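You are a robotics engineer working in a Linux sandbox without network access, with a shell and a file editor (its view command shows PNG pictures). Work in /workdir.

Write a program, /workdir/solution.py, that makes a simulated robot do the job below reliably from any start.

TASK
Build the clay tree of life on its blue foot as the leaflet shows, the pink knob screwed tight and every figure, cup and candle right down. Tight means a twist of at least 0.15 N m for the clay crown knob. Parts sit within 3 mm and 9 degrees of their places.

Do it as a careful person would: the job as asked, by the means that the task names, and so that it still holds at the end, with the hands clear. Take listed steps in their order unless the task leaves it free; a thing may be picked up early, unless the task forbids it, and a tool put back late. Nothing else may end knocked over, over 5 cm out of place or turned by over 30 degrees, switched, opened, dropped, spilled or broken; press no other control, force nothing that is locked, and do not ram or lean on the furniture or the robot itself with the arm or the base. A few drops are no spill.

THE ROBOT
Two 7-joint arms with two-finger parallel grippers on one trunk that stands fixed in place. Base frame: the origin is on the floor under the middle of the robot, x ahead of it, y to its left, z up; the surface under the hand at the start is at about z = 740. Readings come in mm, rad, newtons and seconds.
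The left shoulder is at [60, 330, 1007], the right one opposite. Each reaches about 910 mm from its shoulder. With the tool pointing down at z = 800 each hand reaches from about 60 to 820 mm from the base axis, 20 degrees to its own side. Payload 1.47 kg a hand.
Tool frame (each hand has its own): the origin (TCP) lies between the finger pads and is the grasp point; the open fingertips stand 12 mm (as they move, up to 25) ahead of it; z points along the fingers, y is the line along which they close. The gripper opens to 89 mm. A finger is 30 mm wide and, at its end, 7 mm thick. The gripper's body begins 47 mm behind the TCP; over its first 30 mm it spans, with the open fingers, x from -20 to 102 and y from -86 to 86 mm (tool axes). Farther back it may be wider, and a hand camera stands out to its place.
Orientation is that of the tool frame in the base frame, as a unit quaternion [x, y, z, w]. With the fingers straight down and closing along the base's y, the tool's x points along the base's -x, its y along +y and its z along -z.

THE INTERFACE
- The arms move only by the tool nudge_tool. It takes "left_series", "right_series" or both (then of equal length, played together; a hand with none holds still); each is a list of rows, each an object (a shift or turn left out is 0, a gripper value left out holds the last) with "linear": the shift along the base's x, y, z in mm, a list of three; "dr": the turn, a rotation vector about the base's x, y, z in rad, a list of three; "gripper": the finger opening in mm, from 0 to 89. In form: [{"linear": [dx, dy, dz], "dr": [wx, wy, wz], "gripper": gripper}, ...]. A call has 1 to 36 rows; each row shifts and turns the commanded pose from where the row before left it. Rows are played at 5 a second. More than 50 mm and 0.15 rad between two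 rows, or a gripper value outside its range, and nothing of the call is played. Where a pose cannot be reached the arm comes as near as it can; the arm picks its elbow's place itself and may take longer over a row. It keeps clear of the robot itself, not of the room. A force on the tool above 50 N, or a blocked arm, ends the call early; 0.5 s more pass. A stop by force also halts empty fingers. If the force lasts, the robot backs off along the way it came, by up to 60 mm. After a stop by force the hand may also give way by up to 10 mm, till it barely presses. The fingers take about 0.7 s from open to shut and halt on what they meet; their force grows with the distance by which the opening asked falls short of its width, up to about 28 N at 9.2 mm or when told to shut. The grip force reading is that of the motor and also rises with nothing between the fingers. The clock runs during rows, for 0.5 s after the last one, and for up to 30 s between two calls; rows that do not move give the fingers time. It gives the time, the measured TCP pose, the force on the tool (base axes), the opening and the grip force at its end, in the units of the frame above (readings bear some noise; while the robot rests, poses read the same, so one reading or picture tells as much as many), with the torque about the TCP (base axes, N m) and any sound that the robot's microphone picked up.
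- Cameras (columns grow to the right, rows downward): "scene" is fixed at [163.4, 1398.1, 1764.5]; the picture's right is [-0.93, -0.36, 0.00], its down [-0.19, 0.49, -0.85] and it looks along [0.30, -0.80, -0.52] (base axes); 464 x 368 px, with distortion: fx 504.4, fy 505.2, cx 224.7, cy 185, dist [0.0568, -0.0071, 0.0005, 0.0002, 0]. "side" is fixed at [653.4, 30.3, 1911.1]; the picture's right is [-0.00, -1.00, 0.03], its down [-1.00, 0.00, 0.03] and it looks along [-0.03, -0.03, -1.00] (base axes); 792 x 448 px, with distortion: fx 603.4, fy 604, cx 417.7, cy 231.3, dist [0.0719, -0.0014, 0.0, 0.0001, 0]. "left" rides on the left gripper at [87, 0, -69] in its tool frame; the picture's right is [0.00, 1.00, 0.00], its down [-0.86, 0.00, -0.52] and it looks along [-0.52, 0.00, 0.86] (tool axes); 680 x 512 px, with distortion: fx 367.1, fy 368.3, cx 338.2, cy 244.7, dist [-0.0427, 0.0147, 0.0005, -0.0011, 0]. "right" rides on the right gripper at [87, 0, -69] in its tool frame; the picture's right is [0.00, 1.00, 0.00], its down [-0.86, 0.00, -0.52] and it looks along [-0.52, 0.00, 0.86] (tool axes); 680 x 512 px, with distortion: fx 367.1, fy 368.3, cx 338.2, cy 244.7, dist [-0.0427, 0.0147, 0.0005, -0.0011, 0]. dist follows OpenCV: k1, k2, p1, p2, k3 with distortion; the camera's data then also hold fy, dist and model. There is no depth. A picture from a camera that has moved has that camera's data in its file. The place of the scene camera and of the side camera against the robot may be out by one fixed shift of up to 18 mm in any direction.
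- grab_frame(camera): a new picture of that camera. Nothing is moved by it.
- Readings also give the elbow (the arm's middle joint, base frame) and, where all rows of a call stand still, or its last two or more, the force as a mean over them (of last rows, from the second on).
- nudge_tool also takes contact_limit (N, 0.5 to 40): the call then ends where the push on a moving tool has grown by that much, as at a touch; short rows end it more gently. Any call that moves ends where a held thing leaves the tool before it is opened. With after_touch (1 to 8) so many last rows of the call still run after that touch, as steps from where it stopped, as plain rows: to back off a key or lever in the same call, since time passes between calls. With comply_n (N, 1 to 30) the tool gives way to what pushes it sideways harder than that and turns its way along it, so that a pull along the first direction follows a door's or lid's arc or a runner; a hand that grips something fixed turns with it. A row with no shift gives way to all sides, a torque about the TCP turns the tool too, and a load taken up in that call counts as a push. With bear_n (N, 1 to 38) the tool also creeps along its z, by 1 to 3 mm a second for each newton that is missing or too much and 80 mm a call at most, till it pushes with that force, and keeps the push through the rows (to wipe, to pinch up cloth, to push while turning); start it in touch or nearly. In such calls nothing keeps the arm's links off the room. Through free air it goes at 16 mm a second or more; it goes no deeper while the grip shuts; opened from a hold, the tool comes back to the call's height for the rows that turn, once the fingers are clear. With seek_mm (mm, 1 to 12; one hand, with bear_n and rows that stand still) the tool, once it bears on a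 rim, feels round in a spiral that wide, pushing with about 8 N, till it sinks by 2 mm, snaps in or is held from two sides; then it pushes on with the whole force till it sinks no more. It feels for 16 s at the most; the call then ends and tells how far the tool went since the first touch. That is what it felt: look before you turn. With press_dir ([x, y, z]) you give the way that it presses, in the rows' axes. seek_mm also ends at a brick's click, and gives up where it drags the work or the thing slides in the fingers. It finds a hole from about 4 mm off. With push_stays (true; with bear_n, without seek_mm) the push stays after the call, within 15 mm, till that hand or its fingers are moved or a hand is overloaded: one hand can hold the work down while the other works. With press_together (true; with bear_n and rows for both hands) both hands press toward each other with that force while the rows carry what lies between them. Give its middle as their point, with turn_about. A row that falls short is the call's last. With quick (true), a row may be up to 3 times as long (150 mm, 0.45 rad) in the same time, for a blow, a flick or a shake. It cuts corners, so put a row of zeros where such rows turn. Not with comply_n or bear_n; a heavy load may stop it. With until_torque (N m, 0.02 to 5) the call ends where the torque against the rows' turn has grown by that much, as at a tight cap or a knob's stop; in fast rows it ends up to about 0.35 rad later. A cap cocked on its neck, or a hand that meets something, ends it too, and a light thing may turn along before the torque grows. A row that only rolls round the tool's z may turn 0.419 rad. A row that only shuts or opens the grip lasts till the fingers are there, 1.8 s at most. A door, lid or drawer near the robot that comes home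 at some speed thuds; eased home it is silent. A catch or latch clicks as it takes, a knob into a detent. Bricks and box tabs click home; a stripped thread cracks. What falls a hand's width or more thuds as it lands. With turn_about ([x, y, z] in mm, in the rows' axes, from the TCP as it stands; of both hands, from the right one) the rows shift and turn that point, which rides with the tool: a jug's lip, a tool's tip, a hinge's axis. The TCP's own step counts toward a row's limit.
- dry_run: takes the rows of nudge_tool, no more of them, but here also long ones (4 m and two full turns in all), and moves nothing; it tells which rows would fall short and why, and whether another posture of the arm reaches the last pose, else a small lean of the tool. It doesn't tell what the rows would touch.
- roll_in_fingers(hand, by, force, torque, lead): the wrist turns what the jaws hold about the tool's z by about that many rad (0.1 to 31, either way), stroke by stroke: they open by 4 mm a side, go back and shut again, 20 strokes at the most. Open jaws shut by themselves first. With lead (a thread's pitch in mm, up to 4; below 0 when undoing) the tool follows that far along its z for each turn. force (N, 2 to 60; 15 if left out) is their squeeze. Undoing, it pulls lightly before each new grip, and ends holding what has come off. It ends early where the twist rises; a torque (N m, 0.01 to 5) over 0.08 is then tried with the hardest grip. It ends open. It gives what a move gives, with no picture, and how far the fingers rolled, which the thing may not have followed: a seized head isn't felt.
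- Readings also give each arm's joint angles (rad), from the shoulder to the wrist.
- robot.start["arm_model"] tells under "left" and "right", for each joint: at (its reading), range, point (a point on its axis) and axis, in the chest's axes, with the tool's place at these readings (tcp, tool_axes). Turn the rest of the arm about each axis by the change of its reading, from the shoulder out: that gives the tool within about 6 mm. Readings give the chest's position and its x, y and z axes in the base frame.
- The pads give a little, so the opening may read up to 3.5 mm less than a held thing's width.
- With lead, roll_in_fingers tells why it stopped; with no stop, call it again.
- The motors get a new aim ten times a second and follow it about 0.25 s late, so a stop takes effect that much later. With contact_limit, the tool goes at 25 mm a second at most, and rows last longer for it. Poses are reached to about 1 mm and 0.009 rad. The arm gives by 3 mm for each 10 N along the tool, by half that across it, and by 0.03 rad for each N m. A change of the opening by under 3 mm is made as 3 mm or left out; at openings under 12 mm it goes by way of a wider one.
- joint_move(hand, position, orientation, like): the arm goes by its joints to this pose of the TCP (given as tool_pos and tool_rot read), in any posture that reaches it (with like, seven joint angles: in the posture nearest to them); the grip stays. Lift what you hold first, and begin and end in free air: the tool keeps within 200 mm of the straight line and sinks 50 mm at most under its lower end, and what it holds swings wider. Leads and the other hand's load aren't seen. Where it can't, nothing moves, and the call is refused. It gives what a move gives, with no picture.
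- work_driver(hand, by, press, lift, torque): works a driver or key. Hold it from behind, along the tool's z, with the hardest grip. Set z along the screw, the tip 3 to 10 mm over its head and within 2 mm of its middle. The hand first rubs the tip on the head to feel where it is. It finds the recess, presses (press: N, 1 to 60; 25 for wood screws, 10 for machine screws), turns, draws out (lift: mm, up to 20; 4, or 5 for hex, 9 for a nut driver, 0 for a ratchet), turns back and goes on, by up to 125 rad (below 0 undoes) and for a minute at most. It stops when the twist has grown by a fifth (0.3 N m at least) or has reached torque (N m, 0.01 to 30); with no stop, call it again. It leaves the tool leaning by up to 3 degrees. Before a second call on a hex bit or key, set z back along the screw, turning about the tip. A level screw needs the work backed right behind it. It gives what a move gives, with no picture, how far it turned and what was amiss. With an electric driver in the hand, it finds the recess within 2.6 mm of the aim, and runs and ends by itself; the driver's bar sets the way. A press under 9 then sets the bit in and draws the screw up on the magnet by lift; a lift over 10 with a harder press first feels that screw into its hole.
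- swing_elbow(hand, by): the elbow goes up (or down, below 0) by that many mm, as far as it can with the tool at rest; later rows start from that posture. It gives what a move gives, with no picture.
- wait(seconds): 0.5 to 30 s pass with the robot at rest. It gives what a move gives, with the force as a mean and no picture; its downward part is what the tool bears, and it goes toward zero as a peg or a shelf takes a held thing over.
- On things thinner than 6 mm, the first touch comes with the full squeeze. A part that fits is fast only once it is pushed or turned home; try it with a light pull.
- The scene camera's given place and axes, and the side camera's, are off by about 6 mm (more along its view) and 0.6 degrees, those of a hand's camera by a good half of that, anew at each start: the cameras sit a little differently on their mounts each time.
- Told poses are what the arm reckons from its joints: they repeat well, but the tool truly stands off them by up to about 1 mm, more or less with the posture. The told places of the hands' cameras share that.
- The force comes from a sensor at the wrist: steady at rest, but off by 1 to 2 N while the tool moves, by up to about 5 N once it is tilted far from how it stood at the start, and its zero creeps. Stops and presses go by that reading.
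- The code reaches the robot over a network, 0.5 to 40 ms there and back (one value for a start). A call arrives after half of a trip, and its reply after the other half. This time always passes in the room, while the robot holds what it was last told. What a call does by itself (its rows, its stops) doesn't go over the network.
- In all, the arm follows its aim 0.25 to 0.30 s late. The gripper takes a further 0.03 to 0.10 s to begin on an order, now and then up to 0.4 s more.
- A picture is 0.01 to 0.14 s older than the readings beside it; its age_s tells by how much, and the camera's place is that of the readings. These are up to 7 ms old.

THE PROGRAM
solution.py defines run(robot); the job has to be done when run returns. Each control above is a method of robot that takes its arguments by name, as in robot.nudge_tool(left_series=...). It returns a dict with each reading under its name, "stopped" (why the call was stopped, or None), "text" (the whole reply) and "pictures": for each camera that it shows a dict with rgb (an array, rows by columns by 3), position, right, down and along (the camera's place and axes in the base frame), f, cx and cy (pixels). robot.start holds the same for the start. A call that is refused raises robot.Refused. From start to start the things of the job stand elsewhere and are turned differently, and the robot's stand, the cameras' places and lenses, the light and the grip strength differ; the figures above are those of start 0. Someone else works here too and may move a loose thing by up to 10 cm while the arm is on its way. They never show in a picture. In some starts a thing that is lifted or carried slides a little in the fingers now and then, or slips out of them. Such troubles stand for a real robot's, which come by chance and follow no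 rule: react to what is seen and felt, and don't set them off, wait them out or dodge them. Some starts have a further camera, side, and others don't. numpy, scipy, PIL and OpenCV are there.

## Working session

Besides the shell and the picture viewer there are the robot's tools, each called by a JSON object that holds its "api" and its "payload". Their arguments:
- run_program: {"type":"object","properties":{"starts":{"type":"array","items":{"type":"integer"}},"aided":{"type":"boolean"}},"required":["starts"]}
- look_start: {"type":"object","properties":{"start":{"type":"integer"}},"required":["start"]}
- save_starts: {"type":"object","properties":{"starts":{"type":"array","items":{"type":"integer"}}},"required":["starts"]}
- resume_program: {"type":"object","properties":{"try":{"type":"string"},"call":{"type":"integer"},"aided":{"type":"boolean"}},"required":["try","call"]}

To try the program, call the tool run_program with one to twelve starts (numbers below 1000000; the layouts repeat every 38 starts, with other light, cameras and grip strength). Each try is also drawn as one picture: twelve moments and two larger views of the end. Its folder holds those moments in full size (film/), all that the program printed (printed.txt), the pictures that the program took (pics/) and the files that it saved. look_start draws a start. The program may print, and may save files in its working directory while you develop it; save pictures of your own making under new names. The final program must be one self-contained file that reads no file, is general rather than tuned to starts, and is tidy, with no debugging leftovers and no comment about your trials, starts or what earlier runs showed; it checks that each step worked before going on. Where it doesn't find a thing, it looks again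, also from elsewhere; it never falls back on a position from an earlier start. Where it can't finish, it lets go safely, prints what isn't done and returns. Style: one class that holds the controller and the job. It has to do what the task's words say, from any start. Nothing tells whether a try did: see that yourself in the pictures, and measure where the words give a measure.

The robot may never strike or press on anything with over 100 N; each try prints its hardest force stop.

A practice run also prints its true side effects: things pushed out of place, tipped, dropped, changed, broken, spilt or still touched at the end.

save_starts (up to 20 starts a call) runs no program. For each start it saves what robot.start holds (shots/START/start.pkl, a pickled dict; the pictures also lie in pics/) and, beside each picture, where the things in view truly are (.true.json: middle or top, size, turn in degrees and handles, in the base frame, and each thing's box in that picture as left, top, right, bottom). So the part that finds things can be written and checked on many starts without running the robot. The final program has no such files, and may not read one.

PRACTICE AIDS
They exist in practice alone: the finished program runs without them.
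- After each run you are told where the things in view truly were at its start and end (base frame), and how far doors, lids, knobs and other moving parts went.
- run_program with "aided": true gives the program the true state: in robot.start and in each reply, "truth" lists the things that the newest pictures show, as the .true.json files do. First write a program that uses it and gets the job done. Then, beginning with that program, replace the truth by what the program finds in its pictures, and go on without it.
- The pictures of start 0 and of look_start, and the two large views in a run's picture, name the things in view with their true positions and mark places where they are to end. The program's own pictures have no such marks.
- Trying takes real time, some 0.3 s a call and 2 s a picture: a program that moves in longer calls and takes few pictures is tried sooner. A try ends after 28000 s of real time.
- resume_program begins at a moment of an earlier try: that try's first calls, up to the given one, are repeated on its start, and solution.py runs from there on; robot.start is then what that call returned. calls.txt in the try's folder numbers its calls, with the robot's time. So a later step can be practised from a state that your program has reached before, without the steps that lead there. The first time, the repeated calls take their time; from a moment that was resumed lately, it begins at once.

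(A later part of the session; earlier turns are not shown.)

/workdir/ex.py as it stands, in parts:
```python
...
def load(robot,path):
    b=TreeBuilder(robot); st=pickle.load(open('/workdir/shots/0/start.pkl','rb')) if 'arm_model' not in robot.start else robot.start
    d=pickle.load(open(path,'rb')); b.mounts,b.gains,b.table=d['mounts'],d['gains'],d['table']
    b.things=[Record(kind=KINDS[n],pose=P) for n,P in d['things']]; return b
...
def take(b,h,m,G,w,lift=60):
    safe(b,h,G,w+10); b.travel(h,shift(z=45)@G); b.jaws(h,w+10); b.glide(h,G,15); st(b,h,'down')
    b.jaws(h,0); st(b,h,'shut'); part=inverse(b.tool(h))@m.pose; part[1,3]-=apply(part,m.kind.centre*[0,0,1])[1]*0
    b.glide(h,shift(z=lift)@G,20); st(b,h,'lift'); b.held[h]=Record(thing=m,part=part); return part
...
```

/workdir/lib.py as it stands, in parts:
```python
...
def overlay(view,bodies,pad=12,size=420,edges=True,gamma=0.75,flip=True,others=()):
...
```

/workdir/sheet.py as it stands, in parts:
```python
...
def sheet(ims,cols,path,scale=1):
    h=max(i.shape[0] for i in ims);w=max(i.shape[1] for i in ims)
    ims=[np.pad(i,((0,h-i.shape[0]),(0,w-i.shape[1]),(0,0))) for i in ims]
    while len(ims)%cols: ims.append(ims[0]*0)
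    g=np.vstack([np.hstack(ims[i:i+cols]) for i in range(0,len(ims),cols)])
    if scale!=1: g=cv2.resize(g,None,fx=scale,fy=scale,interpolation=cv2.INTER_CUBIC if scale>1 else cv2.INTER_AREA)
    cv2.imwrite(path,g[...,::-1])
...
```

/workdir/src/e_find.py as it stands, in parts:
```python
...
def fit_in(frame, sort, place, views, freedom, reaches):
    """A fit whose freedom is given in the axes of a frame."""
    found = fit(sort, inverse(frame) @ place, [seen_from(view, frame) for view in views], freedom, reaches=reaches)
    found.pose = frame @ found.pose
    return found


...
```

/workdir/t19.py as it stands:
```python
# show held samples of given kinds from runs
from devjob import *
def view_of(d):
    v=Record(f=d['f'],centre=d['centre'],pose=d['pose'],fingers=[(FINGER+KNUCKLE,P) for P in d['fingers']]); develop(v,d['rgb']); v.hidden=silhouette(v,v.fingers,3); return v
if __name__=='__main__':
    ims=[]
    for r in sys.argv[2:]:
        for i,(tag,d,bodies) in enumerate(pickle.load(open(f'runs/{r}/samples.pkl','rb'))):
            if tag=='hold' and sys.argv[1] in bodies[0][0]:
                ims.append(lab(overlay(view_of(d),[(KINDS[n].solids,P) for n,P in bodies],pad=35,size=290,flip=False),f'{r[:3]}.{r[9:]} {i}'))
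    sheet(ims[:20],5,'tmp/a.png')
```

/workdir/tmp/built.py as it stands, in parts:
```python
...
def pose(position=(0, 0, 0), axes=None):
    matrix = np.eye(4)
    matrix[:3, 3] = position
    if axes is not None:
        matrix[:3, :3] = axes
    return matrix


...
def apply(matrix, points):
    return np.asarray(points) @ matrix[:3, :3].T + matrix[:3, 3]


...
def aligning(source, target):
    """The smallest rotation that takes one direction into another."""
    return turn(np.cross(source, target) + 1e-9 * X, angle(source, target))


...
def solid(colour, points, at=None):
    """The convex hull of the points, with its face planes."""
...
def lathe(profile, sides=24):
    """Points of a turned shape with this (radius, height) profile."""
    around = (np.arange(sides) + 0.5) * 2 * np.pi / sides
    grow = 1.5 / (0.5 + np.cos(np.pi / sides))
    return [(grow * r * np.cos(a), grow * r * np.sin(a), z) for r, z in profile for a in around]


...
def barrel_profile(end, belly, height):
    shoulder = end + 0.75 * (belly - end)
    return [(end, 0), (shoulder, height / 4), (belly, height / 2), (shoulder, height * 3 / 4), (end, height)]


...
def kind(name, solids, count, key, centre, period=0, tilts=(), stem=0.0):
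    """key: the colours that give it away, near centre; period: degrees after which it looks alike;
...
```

{"api": "run_program", "payload": {"starts": [38,40,46,47]}}

```text
start 38: the program ran to its end; ended at 381 s after 242 calls; force stops 0; side effects: none; picture: runs/022_start38/film.png
truly, at the start (base frame, mm): short trunk bead middle [469.0, -371.0, 751.0], turned 129.0 degrees; wide clay bough middle [458.0, -130.0, 765.0], turned -101.0 degrees; tall trunk bead middle [450.0, -448.0, 762.0], turned -148.0 degrees; narrow clay bough middle [507.0, 252.0, 764.0], turned -96.0 degrees; clay marigold middle [770.0, 72.0, 759.0], turned 63.0 degrees; clay candle cup middle [749.0, -212.0, 754.0], turned 79.0 degrees; long candle middle [764.0, -271.0, 783.0], turned -116.0 degrees; clay marigold middle [541.0, -92.0, 759.0], turned 0.0 degrees; clay candle cup middle [675.0, -289.0, 767.0], turned -116.0 degrees; long candle middle [739.0, -321.0, 783.0], turned -116.0 degrees; clay marigold middle [463.0, 159.0, 751.0], turned -104.0 degrees; clay candle cup middle [650.0, -339.0, 767.0], turned -116.0 degrees; short candle middle [715.0, -371.0, 773.0], turned -116.0 degrees; clay marigold middle [595.0, 345.0, 759.0], turned -107.0 degrees; clay candle cup middle [625.0, -389.0, 767.0], turned -116.0 degrees; short candle middle [690.0, -421.0, 773.0], turned -116.0 degrees
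truly, at the end (base frame, mm): short trunk bead middle [650.0, -100.0, 787.0], turned -90.0 degrees; wide clay bough middle [458.0, -130.0, 765.0], turned -101.0 degrees; tall trunk bead middle [450.0, -448.0, 762.0], turned -148.0 degrees; narrow clay bough middle [507.0, 252.0, 764.0], turned -96.0 degrees; clay marigold middle [689.0, -139.0, 782.0], turned 120.0 degrees; clay candle cup middle [749.0, -212.0, 754.0], turned 79.0 degrees; long candle middle [764.0, -271.0, 783.0], turned -116.0 degrees; clay marigold middle [689.0, -61.0, 782.0], turned -30.0 degrees; clay candle cup middle [675.0, -289.0, 767.0], turned -116.0 degrees; long candle middle [739.0, -321.0, 783.0], turned -116.0 degrees; clay marigold middle [611.0, -139.0, 782.0], turned -121.0 degrees; clay candle cup middle [650.0, -339.0, 767.0], turned -116.0 degrees; short candle middle [715.0, -371.0, 773.0], turned -116.0 degrees; clay marigold middle [611.0, -61.0, 782.0], turned -60.0 degrees; clay candle cup middle [625.0, -389.0, 767.0], turned -116.0 degrees; short candle middle [690.0, -421.0, 773.0], turned -116.0 degrees

start 40: the program ran to its end; ended at 1567 s after 999 calls; force stops 0; side effects: none; picture: runs/022_start40/film.png
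truly, at the start (base frame, mm): short trunk bead middle [453.0, -277.0, 751.0], turned -135.0 degrees; wide clay bough middle [317.0, -188.0, 765.0], turned -92.0 degrees; tall trunk bead middle [372.0, -399.0, 762.0], turned -25.0 degrees; narrow clay bough middle [366.0, 161.0, 764.0], turned 93.0 degrees; clay marigold middle [621.0, 374.0, 759.0], turned 130.0 degrees; clay candle cup middle [583.0, -271.0, 767.0], turned -91.0 degrees; long candle middle [655.0, -271.0, 783.0], turned -91.0 degrees; clay marigold middle [461.0, 468.0, 751.0], turned 10.0 degrees; clay candle cup middle [582.0, -327.0, 767.0], turned -91.0 degrees; long candle middle [654.0, -327.0, 783.0], turned -91.0 degrees; clay marigold middle [643.0, 314.0, 751.0], turned -154.0 degrees; clay candle cup middle [582.0, -383.0, 767.0], turned -91.0 degrees; short candle middle [654.0, -383.0, 773.0], turned -91.0 degrees; clay marigold middle [534.0, 20.0, 759.0], turned -57.0 degrees; clay candle cup middle [581.0, -439.0, 767.0], turned -91.0 degrees; short candle middle [653.0, -439.0, 773.0], turned -91.0 degrees
truly, at the end (base frame, mm): short trunk bead middle [500.0, -101.0, 787.0], turned 6.0 degrees; wide clay bough middle [500.0, -100.0, 823.0], turned 89.0 degrees; tall trunk bead middle [500.0, -100.0, 844.0], turned 19.0 degrees; narrow clay bough middle [500.0, -100.0, 890.0], turned 90.0 degrees; clay marigold middle [539.0, -139.0, 782.0], turned 90.0 degrees; clay candle cup middle [499.0, -245.0, 853.0], turned -19.0 degrees; long candle middle [499.0, -245.0, 895.0], turned -151.0 degrees; clay marigold middle [461.0, -139.0, 782.0], turned 120.0 degrees; clay candle cup middle [500.0, -157.0, 919.0], turned -141.0 degrees; long candle middle [502.0, 46.0, 895.0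], turned 2.0 degrees; clay marigold middle [461.0, -61.0, 782.0], turned -90.0 degrees; clay candle cup middle [502.0, 46.0, 853.0], turned 39.0 degrees; short candle middle [501.0, -42.0, 951.0], turned -27.0 degrees; clay marigold middle [539.0, -61.0, 782.0], turned 0.0 degrees; clay candle cup middle [501.0, -43.0, 919.0], turned -14.0 degrees; short candle middle [501.0, -158.0, 951.0], turned -153.0 degrees

start 46: the program ran to its end; ended at 370 s after 243 calls; force stops 0; side effects: none; picture: runs/022_start46/film.png
truly, at the start (base frame, mm): short trunk bead middle [529.0, -209.0, 751.0], turned 141.0 degrees; wide clay bough middle [390.0, 143.0, 765.0], turned 105.0 degrees; tall trunk bead middle [406.0, -202.0, 762.0], turned 89.0 degrees; narrow clay bough middle [738.0, 523.0, 764.0], turned 78.0 degrees; clay marigold middle [506.0, 246.0, 759.0], turned -84.0 degrees; clay candle cup middle [570.0, -58.0, 758.0], turned -19.0 degrees; long candle middle [709.0, -143.0, 783.0], turned -88.0 degrees; clay marigold middle [551.0, 191.0, 754.0], turned 26.0 degrees; clay candle cup middle [640.0, -202.0, 767.0], turned -88.0 degrees; long candle middle [712.0, -199.0, 783.0], turned -88.0 degrees; clay marigold middle [749.0, 366.0, 759.0], turned 15.0 degrees; clay candle cup middle [642.0, -258.0, 767.0], turned -88.0 degrees; short candle middle [714.0, -255.0, 773.0], turned -88.0 degrees; clay marigold middle [450.0, 443.0, 759.0], turned -149.0 degrees; clay candle cup middle [644.0, -314.0, 767.0], turned -88.0 degrees; short candle middle [716.0, -311.0, 773.0], turned -88.0 degrees
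truly, at the end (base frame, mm): short trunk bead middle [601.0, 99.0, 787.0], turned -125.0 degrees; wide clay bough middle [390.0, 143.0, 765.0], turned 105.0 degrees; tall trunk bead middle [406.0, -202.0, 762.0], turned 89.0 degrees; narrow clay bough middle [738.0, 523.0, 764.0], turned 78.0 degrees; clay marigold middle [639.0, 139.0, 782.0], turned 120.0 degrees; clay candle cup middle [570.0, -58.0, 758.0], turned -19.0 degrees; long candle middle [709.0, -143.0, 783.0], turned -88.0 degrees; clay marigold middle [561.0, 61.0, 782.0], turned 28.0 degrees; clay candle cup middle [640.0, -202.0, 767.0], turned -88.0 degrees; long candle middle [712.0, -199.0, 783.0], turned -88.0 degrees; clay marigold middle [561.0, 139.0, 782.0], turned 0.0 degrees; clay candle cup middle [642.0, -258.0, 767.0], turned -88.0 degrees; short candle middle [714.0, -255.0, 773.0], turned -88.0 degrees; clay marigold middle [639.0, 60.0, 782.0], turned 120.0 degrees; clay candle cup middle [644.0, -314.0, 767.0], turned -88.0 degrees; short candle middle [716.0, -311.0, 773.0], turned -88.0 degrees

start 47: the program ran to its end; ended at 445 s after 264 calls; force stops 0; side effects: none; picture: runs/022_start47/film.png
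truly, at the start (base frame, mm): short trunk bead middle [519.0, -193.0, 751.0], turned 8.0 degrees; wide clay bough middle [507.0, 25.0, 765.0], turned -94.0 degrees; tall trunk bead middle [427.0, 34.0, 762.0], turned -64.0 degrees; narrow clay bough middle [479.0, 323.0, 764.0], turned 63.0 degrees; clay marigold middle [520.0, 265.0, 759.0], turned 150.0 degrees; clay candle cup middle [642.0, -111.0, 767.0], turned -94.0 degrees; long candle middle [714.0, -116.0, 783.0], turned -94.0 degrees; clay marigold middle [685.0, 172.0, 759.0], turned 98.0 degrees; clay candle cup middle [638.0, -167.0, 767.0], turned -94.0 degrees; long candle middle [710.0, -172.0, 783.0], turned -94.0 degrees; clay marigold middle [790.0, 344.0, 759.0], turned 116.0 degrees; clay candle cup middle [634.0, -223.0, 767.0], turned -94.0 degrees; short candle middle [706.0, -228.0, 773.0], turned -94.0 degrees; clay marigold middle [469.0, 445.0, 759.0], turned 178.0 degrees; clay candle cup middle [543.0, -265.0, 758.0], turned -148.0 degrees; short candle middle [702.0, -284.0, 773.0], turned -94.0 degrees
truly, at the end (base frame, mm): short trunk bead middle [651.0, 50.0, 787.0], turned 54.0 degrees; wide clay bough middle [507.0, 25.0, 765.0], turned -94.0 degrees; tall trunk bead middle [427.0, 34.0, 762.0], turned -64.0 degrees; narrow clay bough middle [479.0, 323.0, 764.0], turned 63.0 degrees; clay marigold middle [611.0, 10.0, 782.0], turned 59.0 degrees; clay candle cup middle [642.0, -111.0, 767.0], turned -94.0 degrees; long candle middle [714.0, -116.0, 783.0], turned -94.0 degrees; clay marigold middle [689.0, 11.0, 782.0], turned -150.0 degrees; clay candle cup middle [638.0, -167.0, 767.0], turned -94.0 degrees; long candle middle [710.0, -172.0, 783.0], turned -94.0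 degrees; clay marigold middle [611.0, 89.0, 782.0], turned 90.0 degrees; clay candle cup middle [634.0, -223.0, 767.0], turned -94.0 degrees; short candle middle [706.0, -228.0, 773.0], turned -94.0 degrees; clay marigold middle [689.0, 89.0, 782.0], turned 120.0 degrees; clay candle cup middle [543.0, -265.0, 758.0], turned -148.0 degrees; short candle middle [702.0, -284.0, 773.0], turned -94.0 degrees
```

```bash
cd /workdir; for s in 38 46 47; do echo; tail -14 runs/022_start$s/log.txt | cut -c1-190; done
```

```text
== call 240 t346 cpu120 wall335 short bead
 choose right [ 649.6 -100.2  780.2] tilt 0
PRINT short bead: no view of the short bead
== call 240 t346 cpu127 wall335 short bead
 choose right [ 649.6 -100.2  780.2] tilt 0
PRINT short bead: no view of the short bead
== call 240 t346 cpu135 wall335 short bead
 choose right [ 649.6 -100.2  780.2] tilt 0
PRINT short bead: no view of the short bead
== call 240 t346 cpu143 wall335 short bead
 choose right [ 649.6 -100.2  780.2] tilt 0
PRINT short bead: no view of the short bead
PRINT Not done: short bead, wide bough, left bird, right bird, tall bead, narrow bough, knob, tightening of the knob, upper left cup, upper right cup, lower left cup, lower right cup, sun, u
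== call 242 t381 cpu152 wall356 END todo ['short bead', 'wide bough', 'left bird', 'right bird', 'tall bead', 'narrow bough', 'knob', 'tightening of the knob', 'upper left cup', 'upper right

== call 243 t370 cpu112 wall355 short bead
 choose right [600.8  98.8 779.2] tilt 0
PRINT short bead: no view of the short bead
== call 243 t370 cpu119 wall355 short bead
 choose right [600.8  98.8 779.2] tilt 0
PRINT short bead: no view of the short bead
== call 243 t370 cpu125 wall355 short bead
 choose right [600.8  98.8 779.2] tilt 0
PRINT short bead: no view of the short bead
== call 243 t370 cpu132 wall355 short bead
 choose right [600.8  98.8 779.2] tilt 0
PRINT short bead: no view of the short bead
PRINT Not done: short bead, wide bough, left bird, right bird, tall bead, narrow bough, knob, tightening of the knob, upper left cup, upper right cup, lower left cup, lower right cup, sun, u
== call 243 t370 cpu139 wall355 END todo ['short bead', 'wide bough', 'left bird', 'right bird', 'tall bead', 'narrow bough', 'knob', 'tightening of the knob', 'upper left cup', 'upper right

 choose right [650.7  49.3 778.8] tilt 0
PRINT short bead: no view of the short bead
== call 261 t408 cpu141 wall396 short bead
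 choose right [650.7  49.3 778.8] tilt 0
PRINT short bead: no view of the short bead
== call 261 t408 cpu148 wall396 short bead
 choose right [650.7  49.3 778.8] tilt 0
PRINT short bead: no view of the short bead
== call 261 t408 cpu155 wall396 short bead
 choose right [650.7  49.3 778.8] tilt 0
PRINT short bead: no view of the short bead
   [264] joint_move 
PRINT Not done: short bead, wide bough, left bird, right bird, tall bead, narrow bough, knob, tightening of the knob, upper left cup, upper right cup, lower left cup, lower right cup, sun, u
== call 264 t445 cpu162 wall420 END todo ['short bead', 'wide bough', 'left bird', 'right bird', 'tall bead', 'narrow bough', 'knob', 'tightening of the knob', 'upper left cup', 'upper right
```

View /workdir/runs/022_start40/film.png

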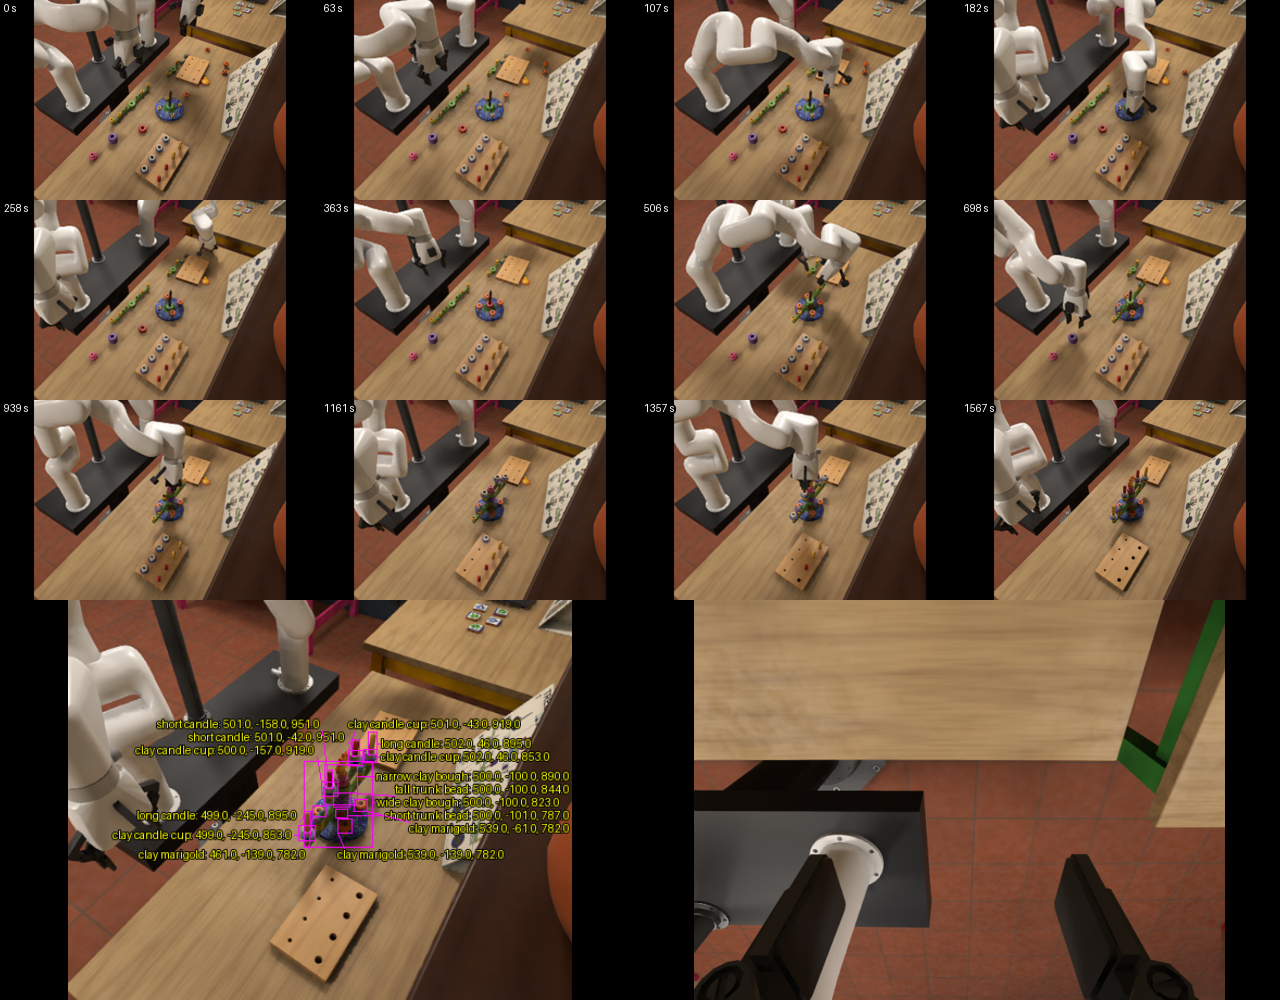

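```bash
cd /workdir && for s in 38 46 47; do grep -m1 -A12 "short bead$" runs/022_start$s/log.txt | cut -c1-170; done; cat > t24.py <<'E'
from t19 import *
ims=[]
for r in sys.argv[2:]:
    for i,(tag,d,bodies) in enumerate(pickle.load(open(f'runs/{r}/samples.pkl','rb'))):
        if tag=='seat' and sys.argv[1] in bodies[-1][0]:
            ims.append(lab(overlay(view_of(d),[(KINDS[n].solids,P) for n,P in bodies[-1:]],pad=45,size=400,flip=False),f'{r[:3]}.{r[9:]} {i}'))
sheet(ims[:12],4,'tmp/a.png')
E
python3 -c "
import cv2,numpy as np
ims=[]
for s in (38,46,47):
    im=cv2.imread(f'/workdir/runs/022_start{s}/last.png'); print(im.shape); ims.append(im[-250:] if im.shape[0]>=250 else im)
cv2.imwrite('/workdir/tmp/a.png',np.vstack(ims))"
```

```text
== call 190 t283 cpu59 wall264 short bead
 choose right [ 468.9 -371.3  739.8] tilt 0
 examine d [-0.5  0.2  0.4] rot0 e0.80 c0.75 n2
 plan right w41 pick 40/6 o48 place 40/3 c3.9 
  shut to 39.6 F [ 0.2  0.4 -0.4]
  hold n1 d [-0.3 -0.1 -0.4] r [-0.7 -0.3  0.9] e0.63 c0.77 True
  hold n1 d [ 0.2 -0.   0.2] r [ 0.5 -0.2 -1.1] e0.62 c0.77 True
  lower left 2.3 off [0.4 0.1] 111:[ 0.5 -0.6 -0.5] 2:[0.1 0.  0.6] 2:[-0.8 -0.3  3.8]
 seated short bead d [0.  0.3 3.8] rot0.1 e0.84 c0.69 a870 NOT OK
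== call 240 t346 cpu63 wall335 short bead
 choose right [ 649.6 -100.2  780.2] tilt 0
PRINT short bead: no view of the short bead
== call 240 t346 cpu71 wall335 short bead
== call 185 t278 cpu56 wall267 short bead
 choose left [ 530.2 -209.4  739.6] tilt 0
   [195] joint_move 
 examine d [-1.1  0.  -0. ] rot0 e0.80 c0.70 n2
 plan left w41 pick 40/9 o53 place 40/4 c3.7 
  shut to 41.2 F [0.5 0.3 0.4]
  hold n1 d [-0.7 -0.5 -0.7] r [ 0.2 -2.5  1. ] e0.41 c0.74 False
  hold n1 d [ 0.7 -0.1  0.7] r [-0.9  1.4  0.5] e0.37 c0.59 False
  hold n1 d [0. 0. 0.] r [0. 0. 0.] e0.37 c0.59 False
  lower left -0.6 off [0.4 0.1] 111:[ 0.5 -0.4  0.1] -1:[-0.4  0.3  3.3]
 seated short bead d [ 0.7 -0.4  3.1] rot0.1 e0.77 c0.55 a866 NOT OK
== call 241 t354 cpu63 wall344 short bead
 choose left [600.8  98.8 779.2] tilt 0
== call 211 t345 cpu79 wall323 short bead
 choose right [ 519.3 -193.1  739.4] tilt 0
 examine d [-0.1  0.3  0.3] rot0 e0.73 c0.72 n2
 plan right w41 pick 40/9 o53 place 40/4 c3.6 
  shut to 40.8 F [0.1 0.6 1. ]
  hold n1 d [-0.2  0.3 -0.2] r [-1.  -2.6  0.6] e0.43 c0.57 True
  hold n1 d [0.4 0.  0.5] r [ 1.9  0.4 -1.3] e0.36 c0.63 False
  hold n1 d [0. 0. 0.] r [0. 0. 0.] e0.36 c0.63 False
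  lower left 0.1 off [0.  0.7] 103:[ 0.6  0.3 -0.1] 0:[-0.3  0.   0.7] 0:[-0.9 -0.7  3.5]
 seated short bead d [ 0.6 -0.4  2.9] rot0.2 e0.79 c0.59 a875 NOT OK
== call 261 t408 cpu84 wall396 short bead
 choose right [650.7  49.3 778.8] tilt 0
PRINT short bead: no view of the short bead
(750, 1500, 3)
(750, 1500, 3)
(750, 1500, 3)
```

View /workdir/tmp/a.png

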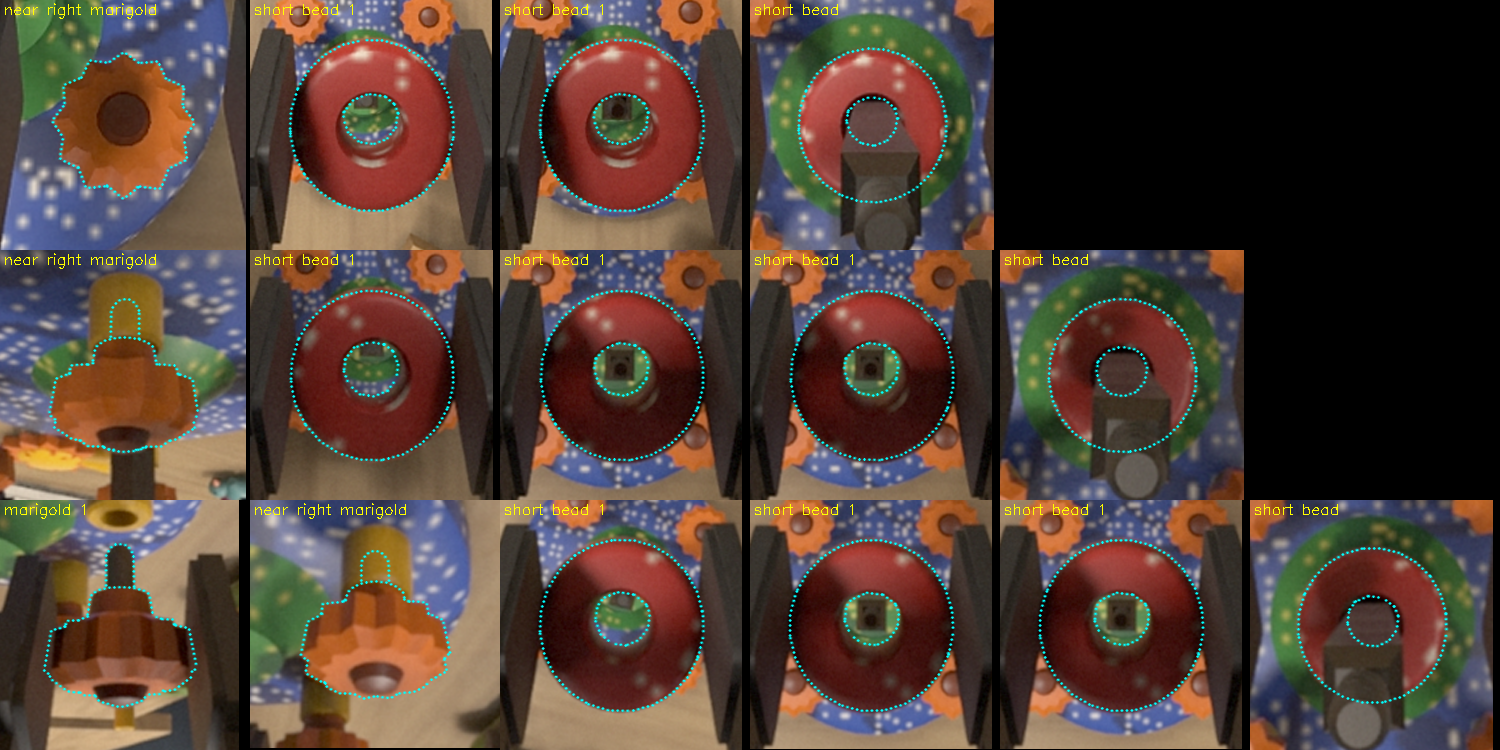

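```bash
cd /workdir && grep -E "^==|PRINT|NOT OK|SEARCH|STOP|REST|Error|survey|SOUND|seated|LET|forget|found|tight|knob at" runs/022_start40/log.txt | cut -c1-150
```

```text
survey missing {} table 739.4736872353202
== call 38 t78 cpu39 wall63 far left marigold
 seated far left marigold d [0.2 0.7 0.7] rot0.2 e0.87 c0.33 a825 
== call 74 t138 cpu42 wall122 far right marigold
 seated far right marigold d [ 0.1 -0.4  0.4] rot0.2 e0.92 c0.63 a825 
== call 109 t188 cpu48 wall171 near left marigold
 seated near left marigold d [ 0.1 -0.  -0.3] rot0.3 e0.73 c0.31 a695 
== call 143 t227 cpu50 wall215 near right marigold
  forget rack [468.1 230.8 739.5]
PRINT near right marigold: something near the marigold has been moved
== call 150 t236 cpu51 wall222 near right marigold
 seated near right marigold d [ 0.2  0.2 -0.1] rot0.2 e0.96 c0.64 a823 
== call 183 t283 cpu54 wall271 short bead
 seated short bead d [ 0.3 -0.8 -0.1] rot1.8 e0.73 c0.76 a1114 
== call 236 t350 cpu59 wall343 wide bough
 seated wide bough d [ 0.3 -0.7  0.8] rot1.1 e0.91 c0.65 a3131 
== call 284 t409 cpu62 wall409 left bird
 plan left w49 pick 15/8 o61 place -11/10 c4.0 REST [376.3   0.6 750.5] t80
== call 314 t455 cpu68 wall450 left bird
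 seated left bird d [-0.2 -0.4 -0.4] rot1.3 e0.82 c0.71 a724 
== call 360 t521 cpu70 wall512 right bird
 plan left w10 pick 0/2 o82 place -1/10 c6.3 REST [398.7  31.3 750.5] t80
== call 389 t573 cpu82 wall554 right bird
 plan right w40 pick -15/9 o68 place -44/10 c4.5 REST [391.   25.3 750.5] t80
== call 419 t617 cpu88 wall592 right bird
 seated right bird d [-0.6  0.7 -0.4] rot1.9 e0.62 c0.57 a729 
== call 459 t668 cpu91 wall646 tall bead
 seated tall bead d [0.4 0.7 2.2] rot0.6 e0.90 c0.74 a1338 
== call 508 t737 cpu105 wall718 narrow bough
 seated narrow bough d [ 0.3 -0.2  0. ] rot0.5 e0.91 c0.90 a2554 
== call 553 t790 cpu107 wall776 knob
 seated knob d [-0.6  0.   4.4] rot0.3 e0.97 c0.85 a1107 
== call 586 t878 cpu109 wall906 tightening of the knob
  knob at 4.4
  knob at 2.0
   [596] STOP roll_in_fingers: the twist at the wrist rose to the torque asked for
  knob at -0.1
   [602] STOP nudge_tool: stopped in row 17 (right hand): the torque grew by the amount asked; the commanded pose is now the measured one
 tight True
== call 605 t1004 cpu110 wall1162 upper left cup
 seated upper left cup d [ 0.5 -0.1  1.2] rot0.1 e0.91 c0.34 a968 
== call 645 t1058 cpu112 wall1223 upper right cup
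 seated upper right cup d [-0.4 -0.1  0.6] rot0.2 e0.92 c0.50 a954 
== call 680 t1108 cpu114 wall1288 lower left cup
 seated lower left cup d [0.2 0.4 0.5] rot0.1 e0.99 c0.73 a954 
== call 717 t1156 cpu116 wall1338 lower right cup
 seated lower right cup d [-0.4 -0.1  0. ] rot0.0 e0.94 c0.69 a954 
== call 756 t1204 cpu118 wall1396 sun
 plan left w55 pick 15/9 o89 place 15/7 c4.4 REST [421.5 -12.8 748.4] t93
== call 788 t1272 cpu133 wall1456 sun
 seated sun d [-0.7  1.8  0.6] rot0.5 e0.91 c0.74 a1923 
== call 822 t1315 cpu134 wall1510 upper left candle
  forget rack [ 618.8 -356.2  739.5]
PRINT upper left candle: something near the short candle has been moved
== call 831 t1330 cpu135 wall1521 upper left candle
 seated upper left candle d [-0.3  0.5 -0.3] rot0.1 e0.91 c0.79 a391 
== call 864 t1366 cpu137 wall1571 upper right candle
 seated upper right candle d [-0.4 -0.  -0.2] rot0.0 e0.93 c0.77 a394 
== call 900 t1415 cpu139 wall1633 lower left candle
 seated lower left candle d [ 0.2 -0.2  0.4] rot0.2 e0.87 c0.73 a538 
== call 938 t1468 cpu142 wall1701 lower right candle
 seated lower right candle d [-0.1  0.5  0.6] rot0.1 e0.84 c0.70 a538 
== call 977 t1517 cpu144 wall1761 inspect
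 seated far left marigold d [-0.1  1.1 -0.7] rot0.2 e0.81 c0.59 a492 
 seated far right marigold d [-0.3  0.4  0.9] rot0.4 e0.90 c0.61 a397 
 seated near left marigold d [-0.4 -0.1 -1.3] rot0.4 e0.90 c0.79 a433 
 seated near right marigold d [-0.1  0.3 -0.5] rot0.1 e0.87 c0.55 a639 
 seated left bird d [-0.2 -0.3  0.1] rot0.5 e0.89 c0.70 a351 
 seated right bird d [-0.4  0.9 -0.1] rot1.2 e0.85 c0.57 a333 
 seated upper left cup d [ 0.3 -0.2  0.4] rot0.3 e0.98 c0.44 a184 
 seated upper right cup d [0.6 0.4 0.2] rot0.5 e0.90 c0.50 a613 
 seated lower left cup d [0.3 0.6 0.2] rot0.3 e0.89 c0.55 a650 
 seated lower right cup d [0.3 0.  0. ] rot0.0 e0.75 c0.17 a343 
 seated sun d [-0.9  0.3  0.1] rot0.3 e0.71 c0.70 a818 
 seated upper right candle d [-0.1  0.3  0.9] rot0.4 e0.96 c0.86 a517 
 seated lower left candle d [0.1 0.3 1.3] rot0.2 e0.97 c0.79 a753 
 seated lower right candle d [0.1 0.6 1.1] rot0.1 e0.98 c0.77 a429 
 seated far left marigold d [ 0.   1.2 -0.7] rot0.3 e0.87 c0.53 a579 
 seated far right marigold d [-0.4  0.2 -0.6] rot0.5 e0.78 c0.49 a542 
 seated near left marigold d [-0.4  0.2  0.2] rot0.4 e0.93 c0.75 a417 
 seated near right marigold d [-0.3  0.  -0.7] rot0.1 e0.80 c0.29 a700 
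 seated left bird d [ 0.3 -0.2  0.2] rot0.3 e0.83 c0.57 a548 
 seated right bird d [-0.2  0.7  0.2] rot0.6 e0.77 c0.63 a649 
 seated upper left cup d [ 0.5 -0.4  0.5] rot0.9 e0.93 c0.66 a723 
 seated upper right cup d [0.6 0.6 0.3] rot0.8 e0.91 c0.41 a651 
 seated lower left cup d [0.4 0.7 1. ] rot0.3 e0.89 c0.34 a264 
 seated lower right cup d [0.6 0.2 0.7] rot0.3 e0.94 c0.53 a773 
 seated sun d [-0.7 -0.3  0.4] rot0.2 e0.82 c0.61 a552 
 seated upper left candle d [ 0.4 -0.2  0.7] rot1.1 e0.96 c0.86 a556 
 seated upper right candle d [0.2 0.3 0.6] rot0.6 e0.97 c0.81 a376 
 seated lower left candle d [0.2 0.3 0.5] rot0.2 e0.96 c0.78 a314 
 seated lower right candle d [-0.1 -0.5  0.8] rot0.8 e0.93 c0.76 a660 
PRINT The tree is built.
== call 999 t1567 cpu152 wall1797 END todo []
```

```bash
cd /workdir && stat -c '%w %y %n' runs/022_start*/log.txt; cat > t25.py <<'E'
from t19 import *
for name,col,H in (('short bead','red',21.8),('tall bead','purple',43.7)):
    S=[]
    for f in sorted(glob.glob('runs/02[12]*/samples.pkl')):
        for tag,d,bodies in pickle.load(open(f,'rb')):
            if tag=='seat' and bodies[-1][0]==name or tag=='hold' and bodies[0][0]==name: S.append((tag,view_of(d),bodies))
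    S=[s for s in S if s[0]=='hold'][:16]
    for end,belly,bore in ((18.3,20.6,7.6),(18.3,21,7.6),(18.3,21,8),(18.3,21,8.3),(18.8,21,8),(17.8,21,8),(18.3,21.3,8)):
        rings=np.reshape(lathe(barrel_profile(end,belly,H)+[(bore,0),(bore,H)]),(7,24,3))
        so=[solid(col,[*rings[:5].take((k,k+1,k+2),1,mode="wrap").reshape(-1,3),*rings[5:].take((k,k+2),1,mode="wrap").reshape(-1,3)]) for k in range(0,24,2)]
        k=kind(name,so,1,[col],(0,0,H/2),0,(0,90)); E=[]
        for tag,v,B in S:
            P=B[0][1]; lens=v.pose[:3,3]; f=fit_in(pose(lens)@aligning(Z,apply(P,k.centre)-lens),k,P,[v],(3,3,.1,2,2,2),(6,4,3,2)); E.append(f.edges)
        print(name,end,belly,bore,np.round(np.mean(E),2),np.round(E,2))
E
python3 t25.py
```

```text
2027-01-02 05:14:37.339905173 +0000 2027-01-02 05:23:53.472880526 +0000 runs/022_start38/log.txt
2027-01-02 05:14:35.255905085 +0000 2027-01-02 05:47:45.022664699 +0000 runs/022_start40/log.txt
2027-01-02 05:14:37.331905173 +0000 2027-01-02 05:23:36.901109793 +0000 runs/022_start46/log.txt
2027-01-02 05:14:37.411905176 +0000 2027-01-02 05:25:03.459073894 +0000 runs/022_start47/log.txt
short bead 18.3 20.6 7.6 0.55 [0.4 0.6 0.4 0.6 0.8 0.5 0.5 0.5 0.5 0.5 0.6 0.6 0.8 0.8 0.4 0.4]
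short bead 18.3 21 7.6 0.64 [0.6 0.6 0.5 0.7 0.8 0.5 0.5 0.5 0.5 0.5 0.8 0.8 0.8 0.8 0.6 0.5]
short bead 18.3 21 8 0.65 [0.6 0.6 0.6 0.7 0.8 0.5 0.5 0.5 0.6 0.5 0.9 0.8 0.8 0.8 0.7 0.6]
short bead 18.3 21 8.3 0.66 [0.6 0.6 0.6 0.7 0.8 0.6 0.5 0.6 0.6 0.5 0.8 0.8 0.8 0.8 0.7 0.6]
short bead 18.8 21 8 0.64 [0.6 0.6 0.6 0.6 0.8 0.5 0.5 0.5 0.5 0.5 0.9 0.8 0.8 0.8 0.7 0.6]
short bead 17.8 21 8 0.63 [0.5 0.7 0.6 0.6 0.7 0.6 0.5 0.6 0.6 0.5 0.8 0.8 0.8 0.8 0.6 0.6]
short bead 18.3 21.3 8 0.61 [0.7 0.6 0.5 0.7 0.8 0.6 0.5 0.5 0.4 0.5 0.6 0.5 0.8 0.8 0.7 0.6]
tall bead 18.3 20.6 7.6 0.41 [0.3 0.2 0.2 0.7 0.7]
tall bead 18.3 21 7.6 0.43 [0.2 0.2 0.2 0.8 0.7]
tall bead 18.3 21 8 0.42 [0.2 0.2 0.2 0.7 0.7]
tall bead 18.3 21 8.3 0.42 [0.2 0.2 0.2 0.8 0.7]
tall bead 18.8 21 8 0.4 [0.2 0.2 0.2 0.7 0.7]
tall bead 17.8 21 8 0.4 [0.2 0.3 0.1 0.7 0.7]
tall bead 18.3 21.3 8 0.41 [0.2 0.2 0.1 0.8 0.8]
```

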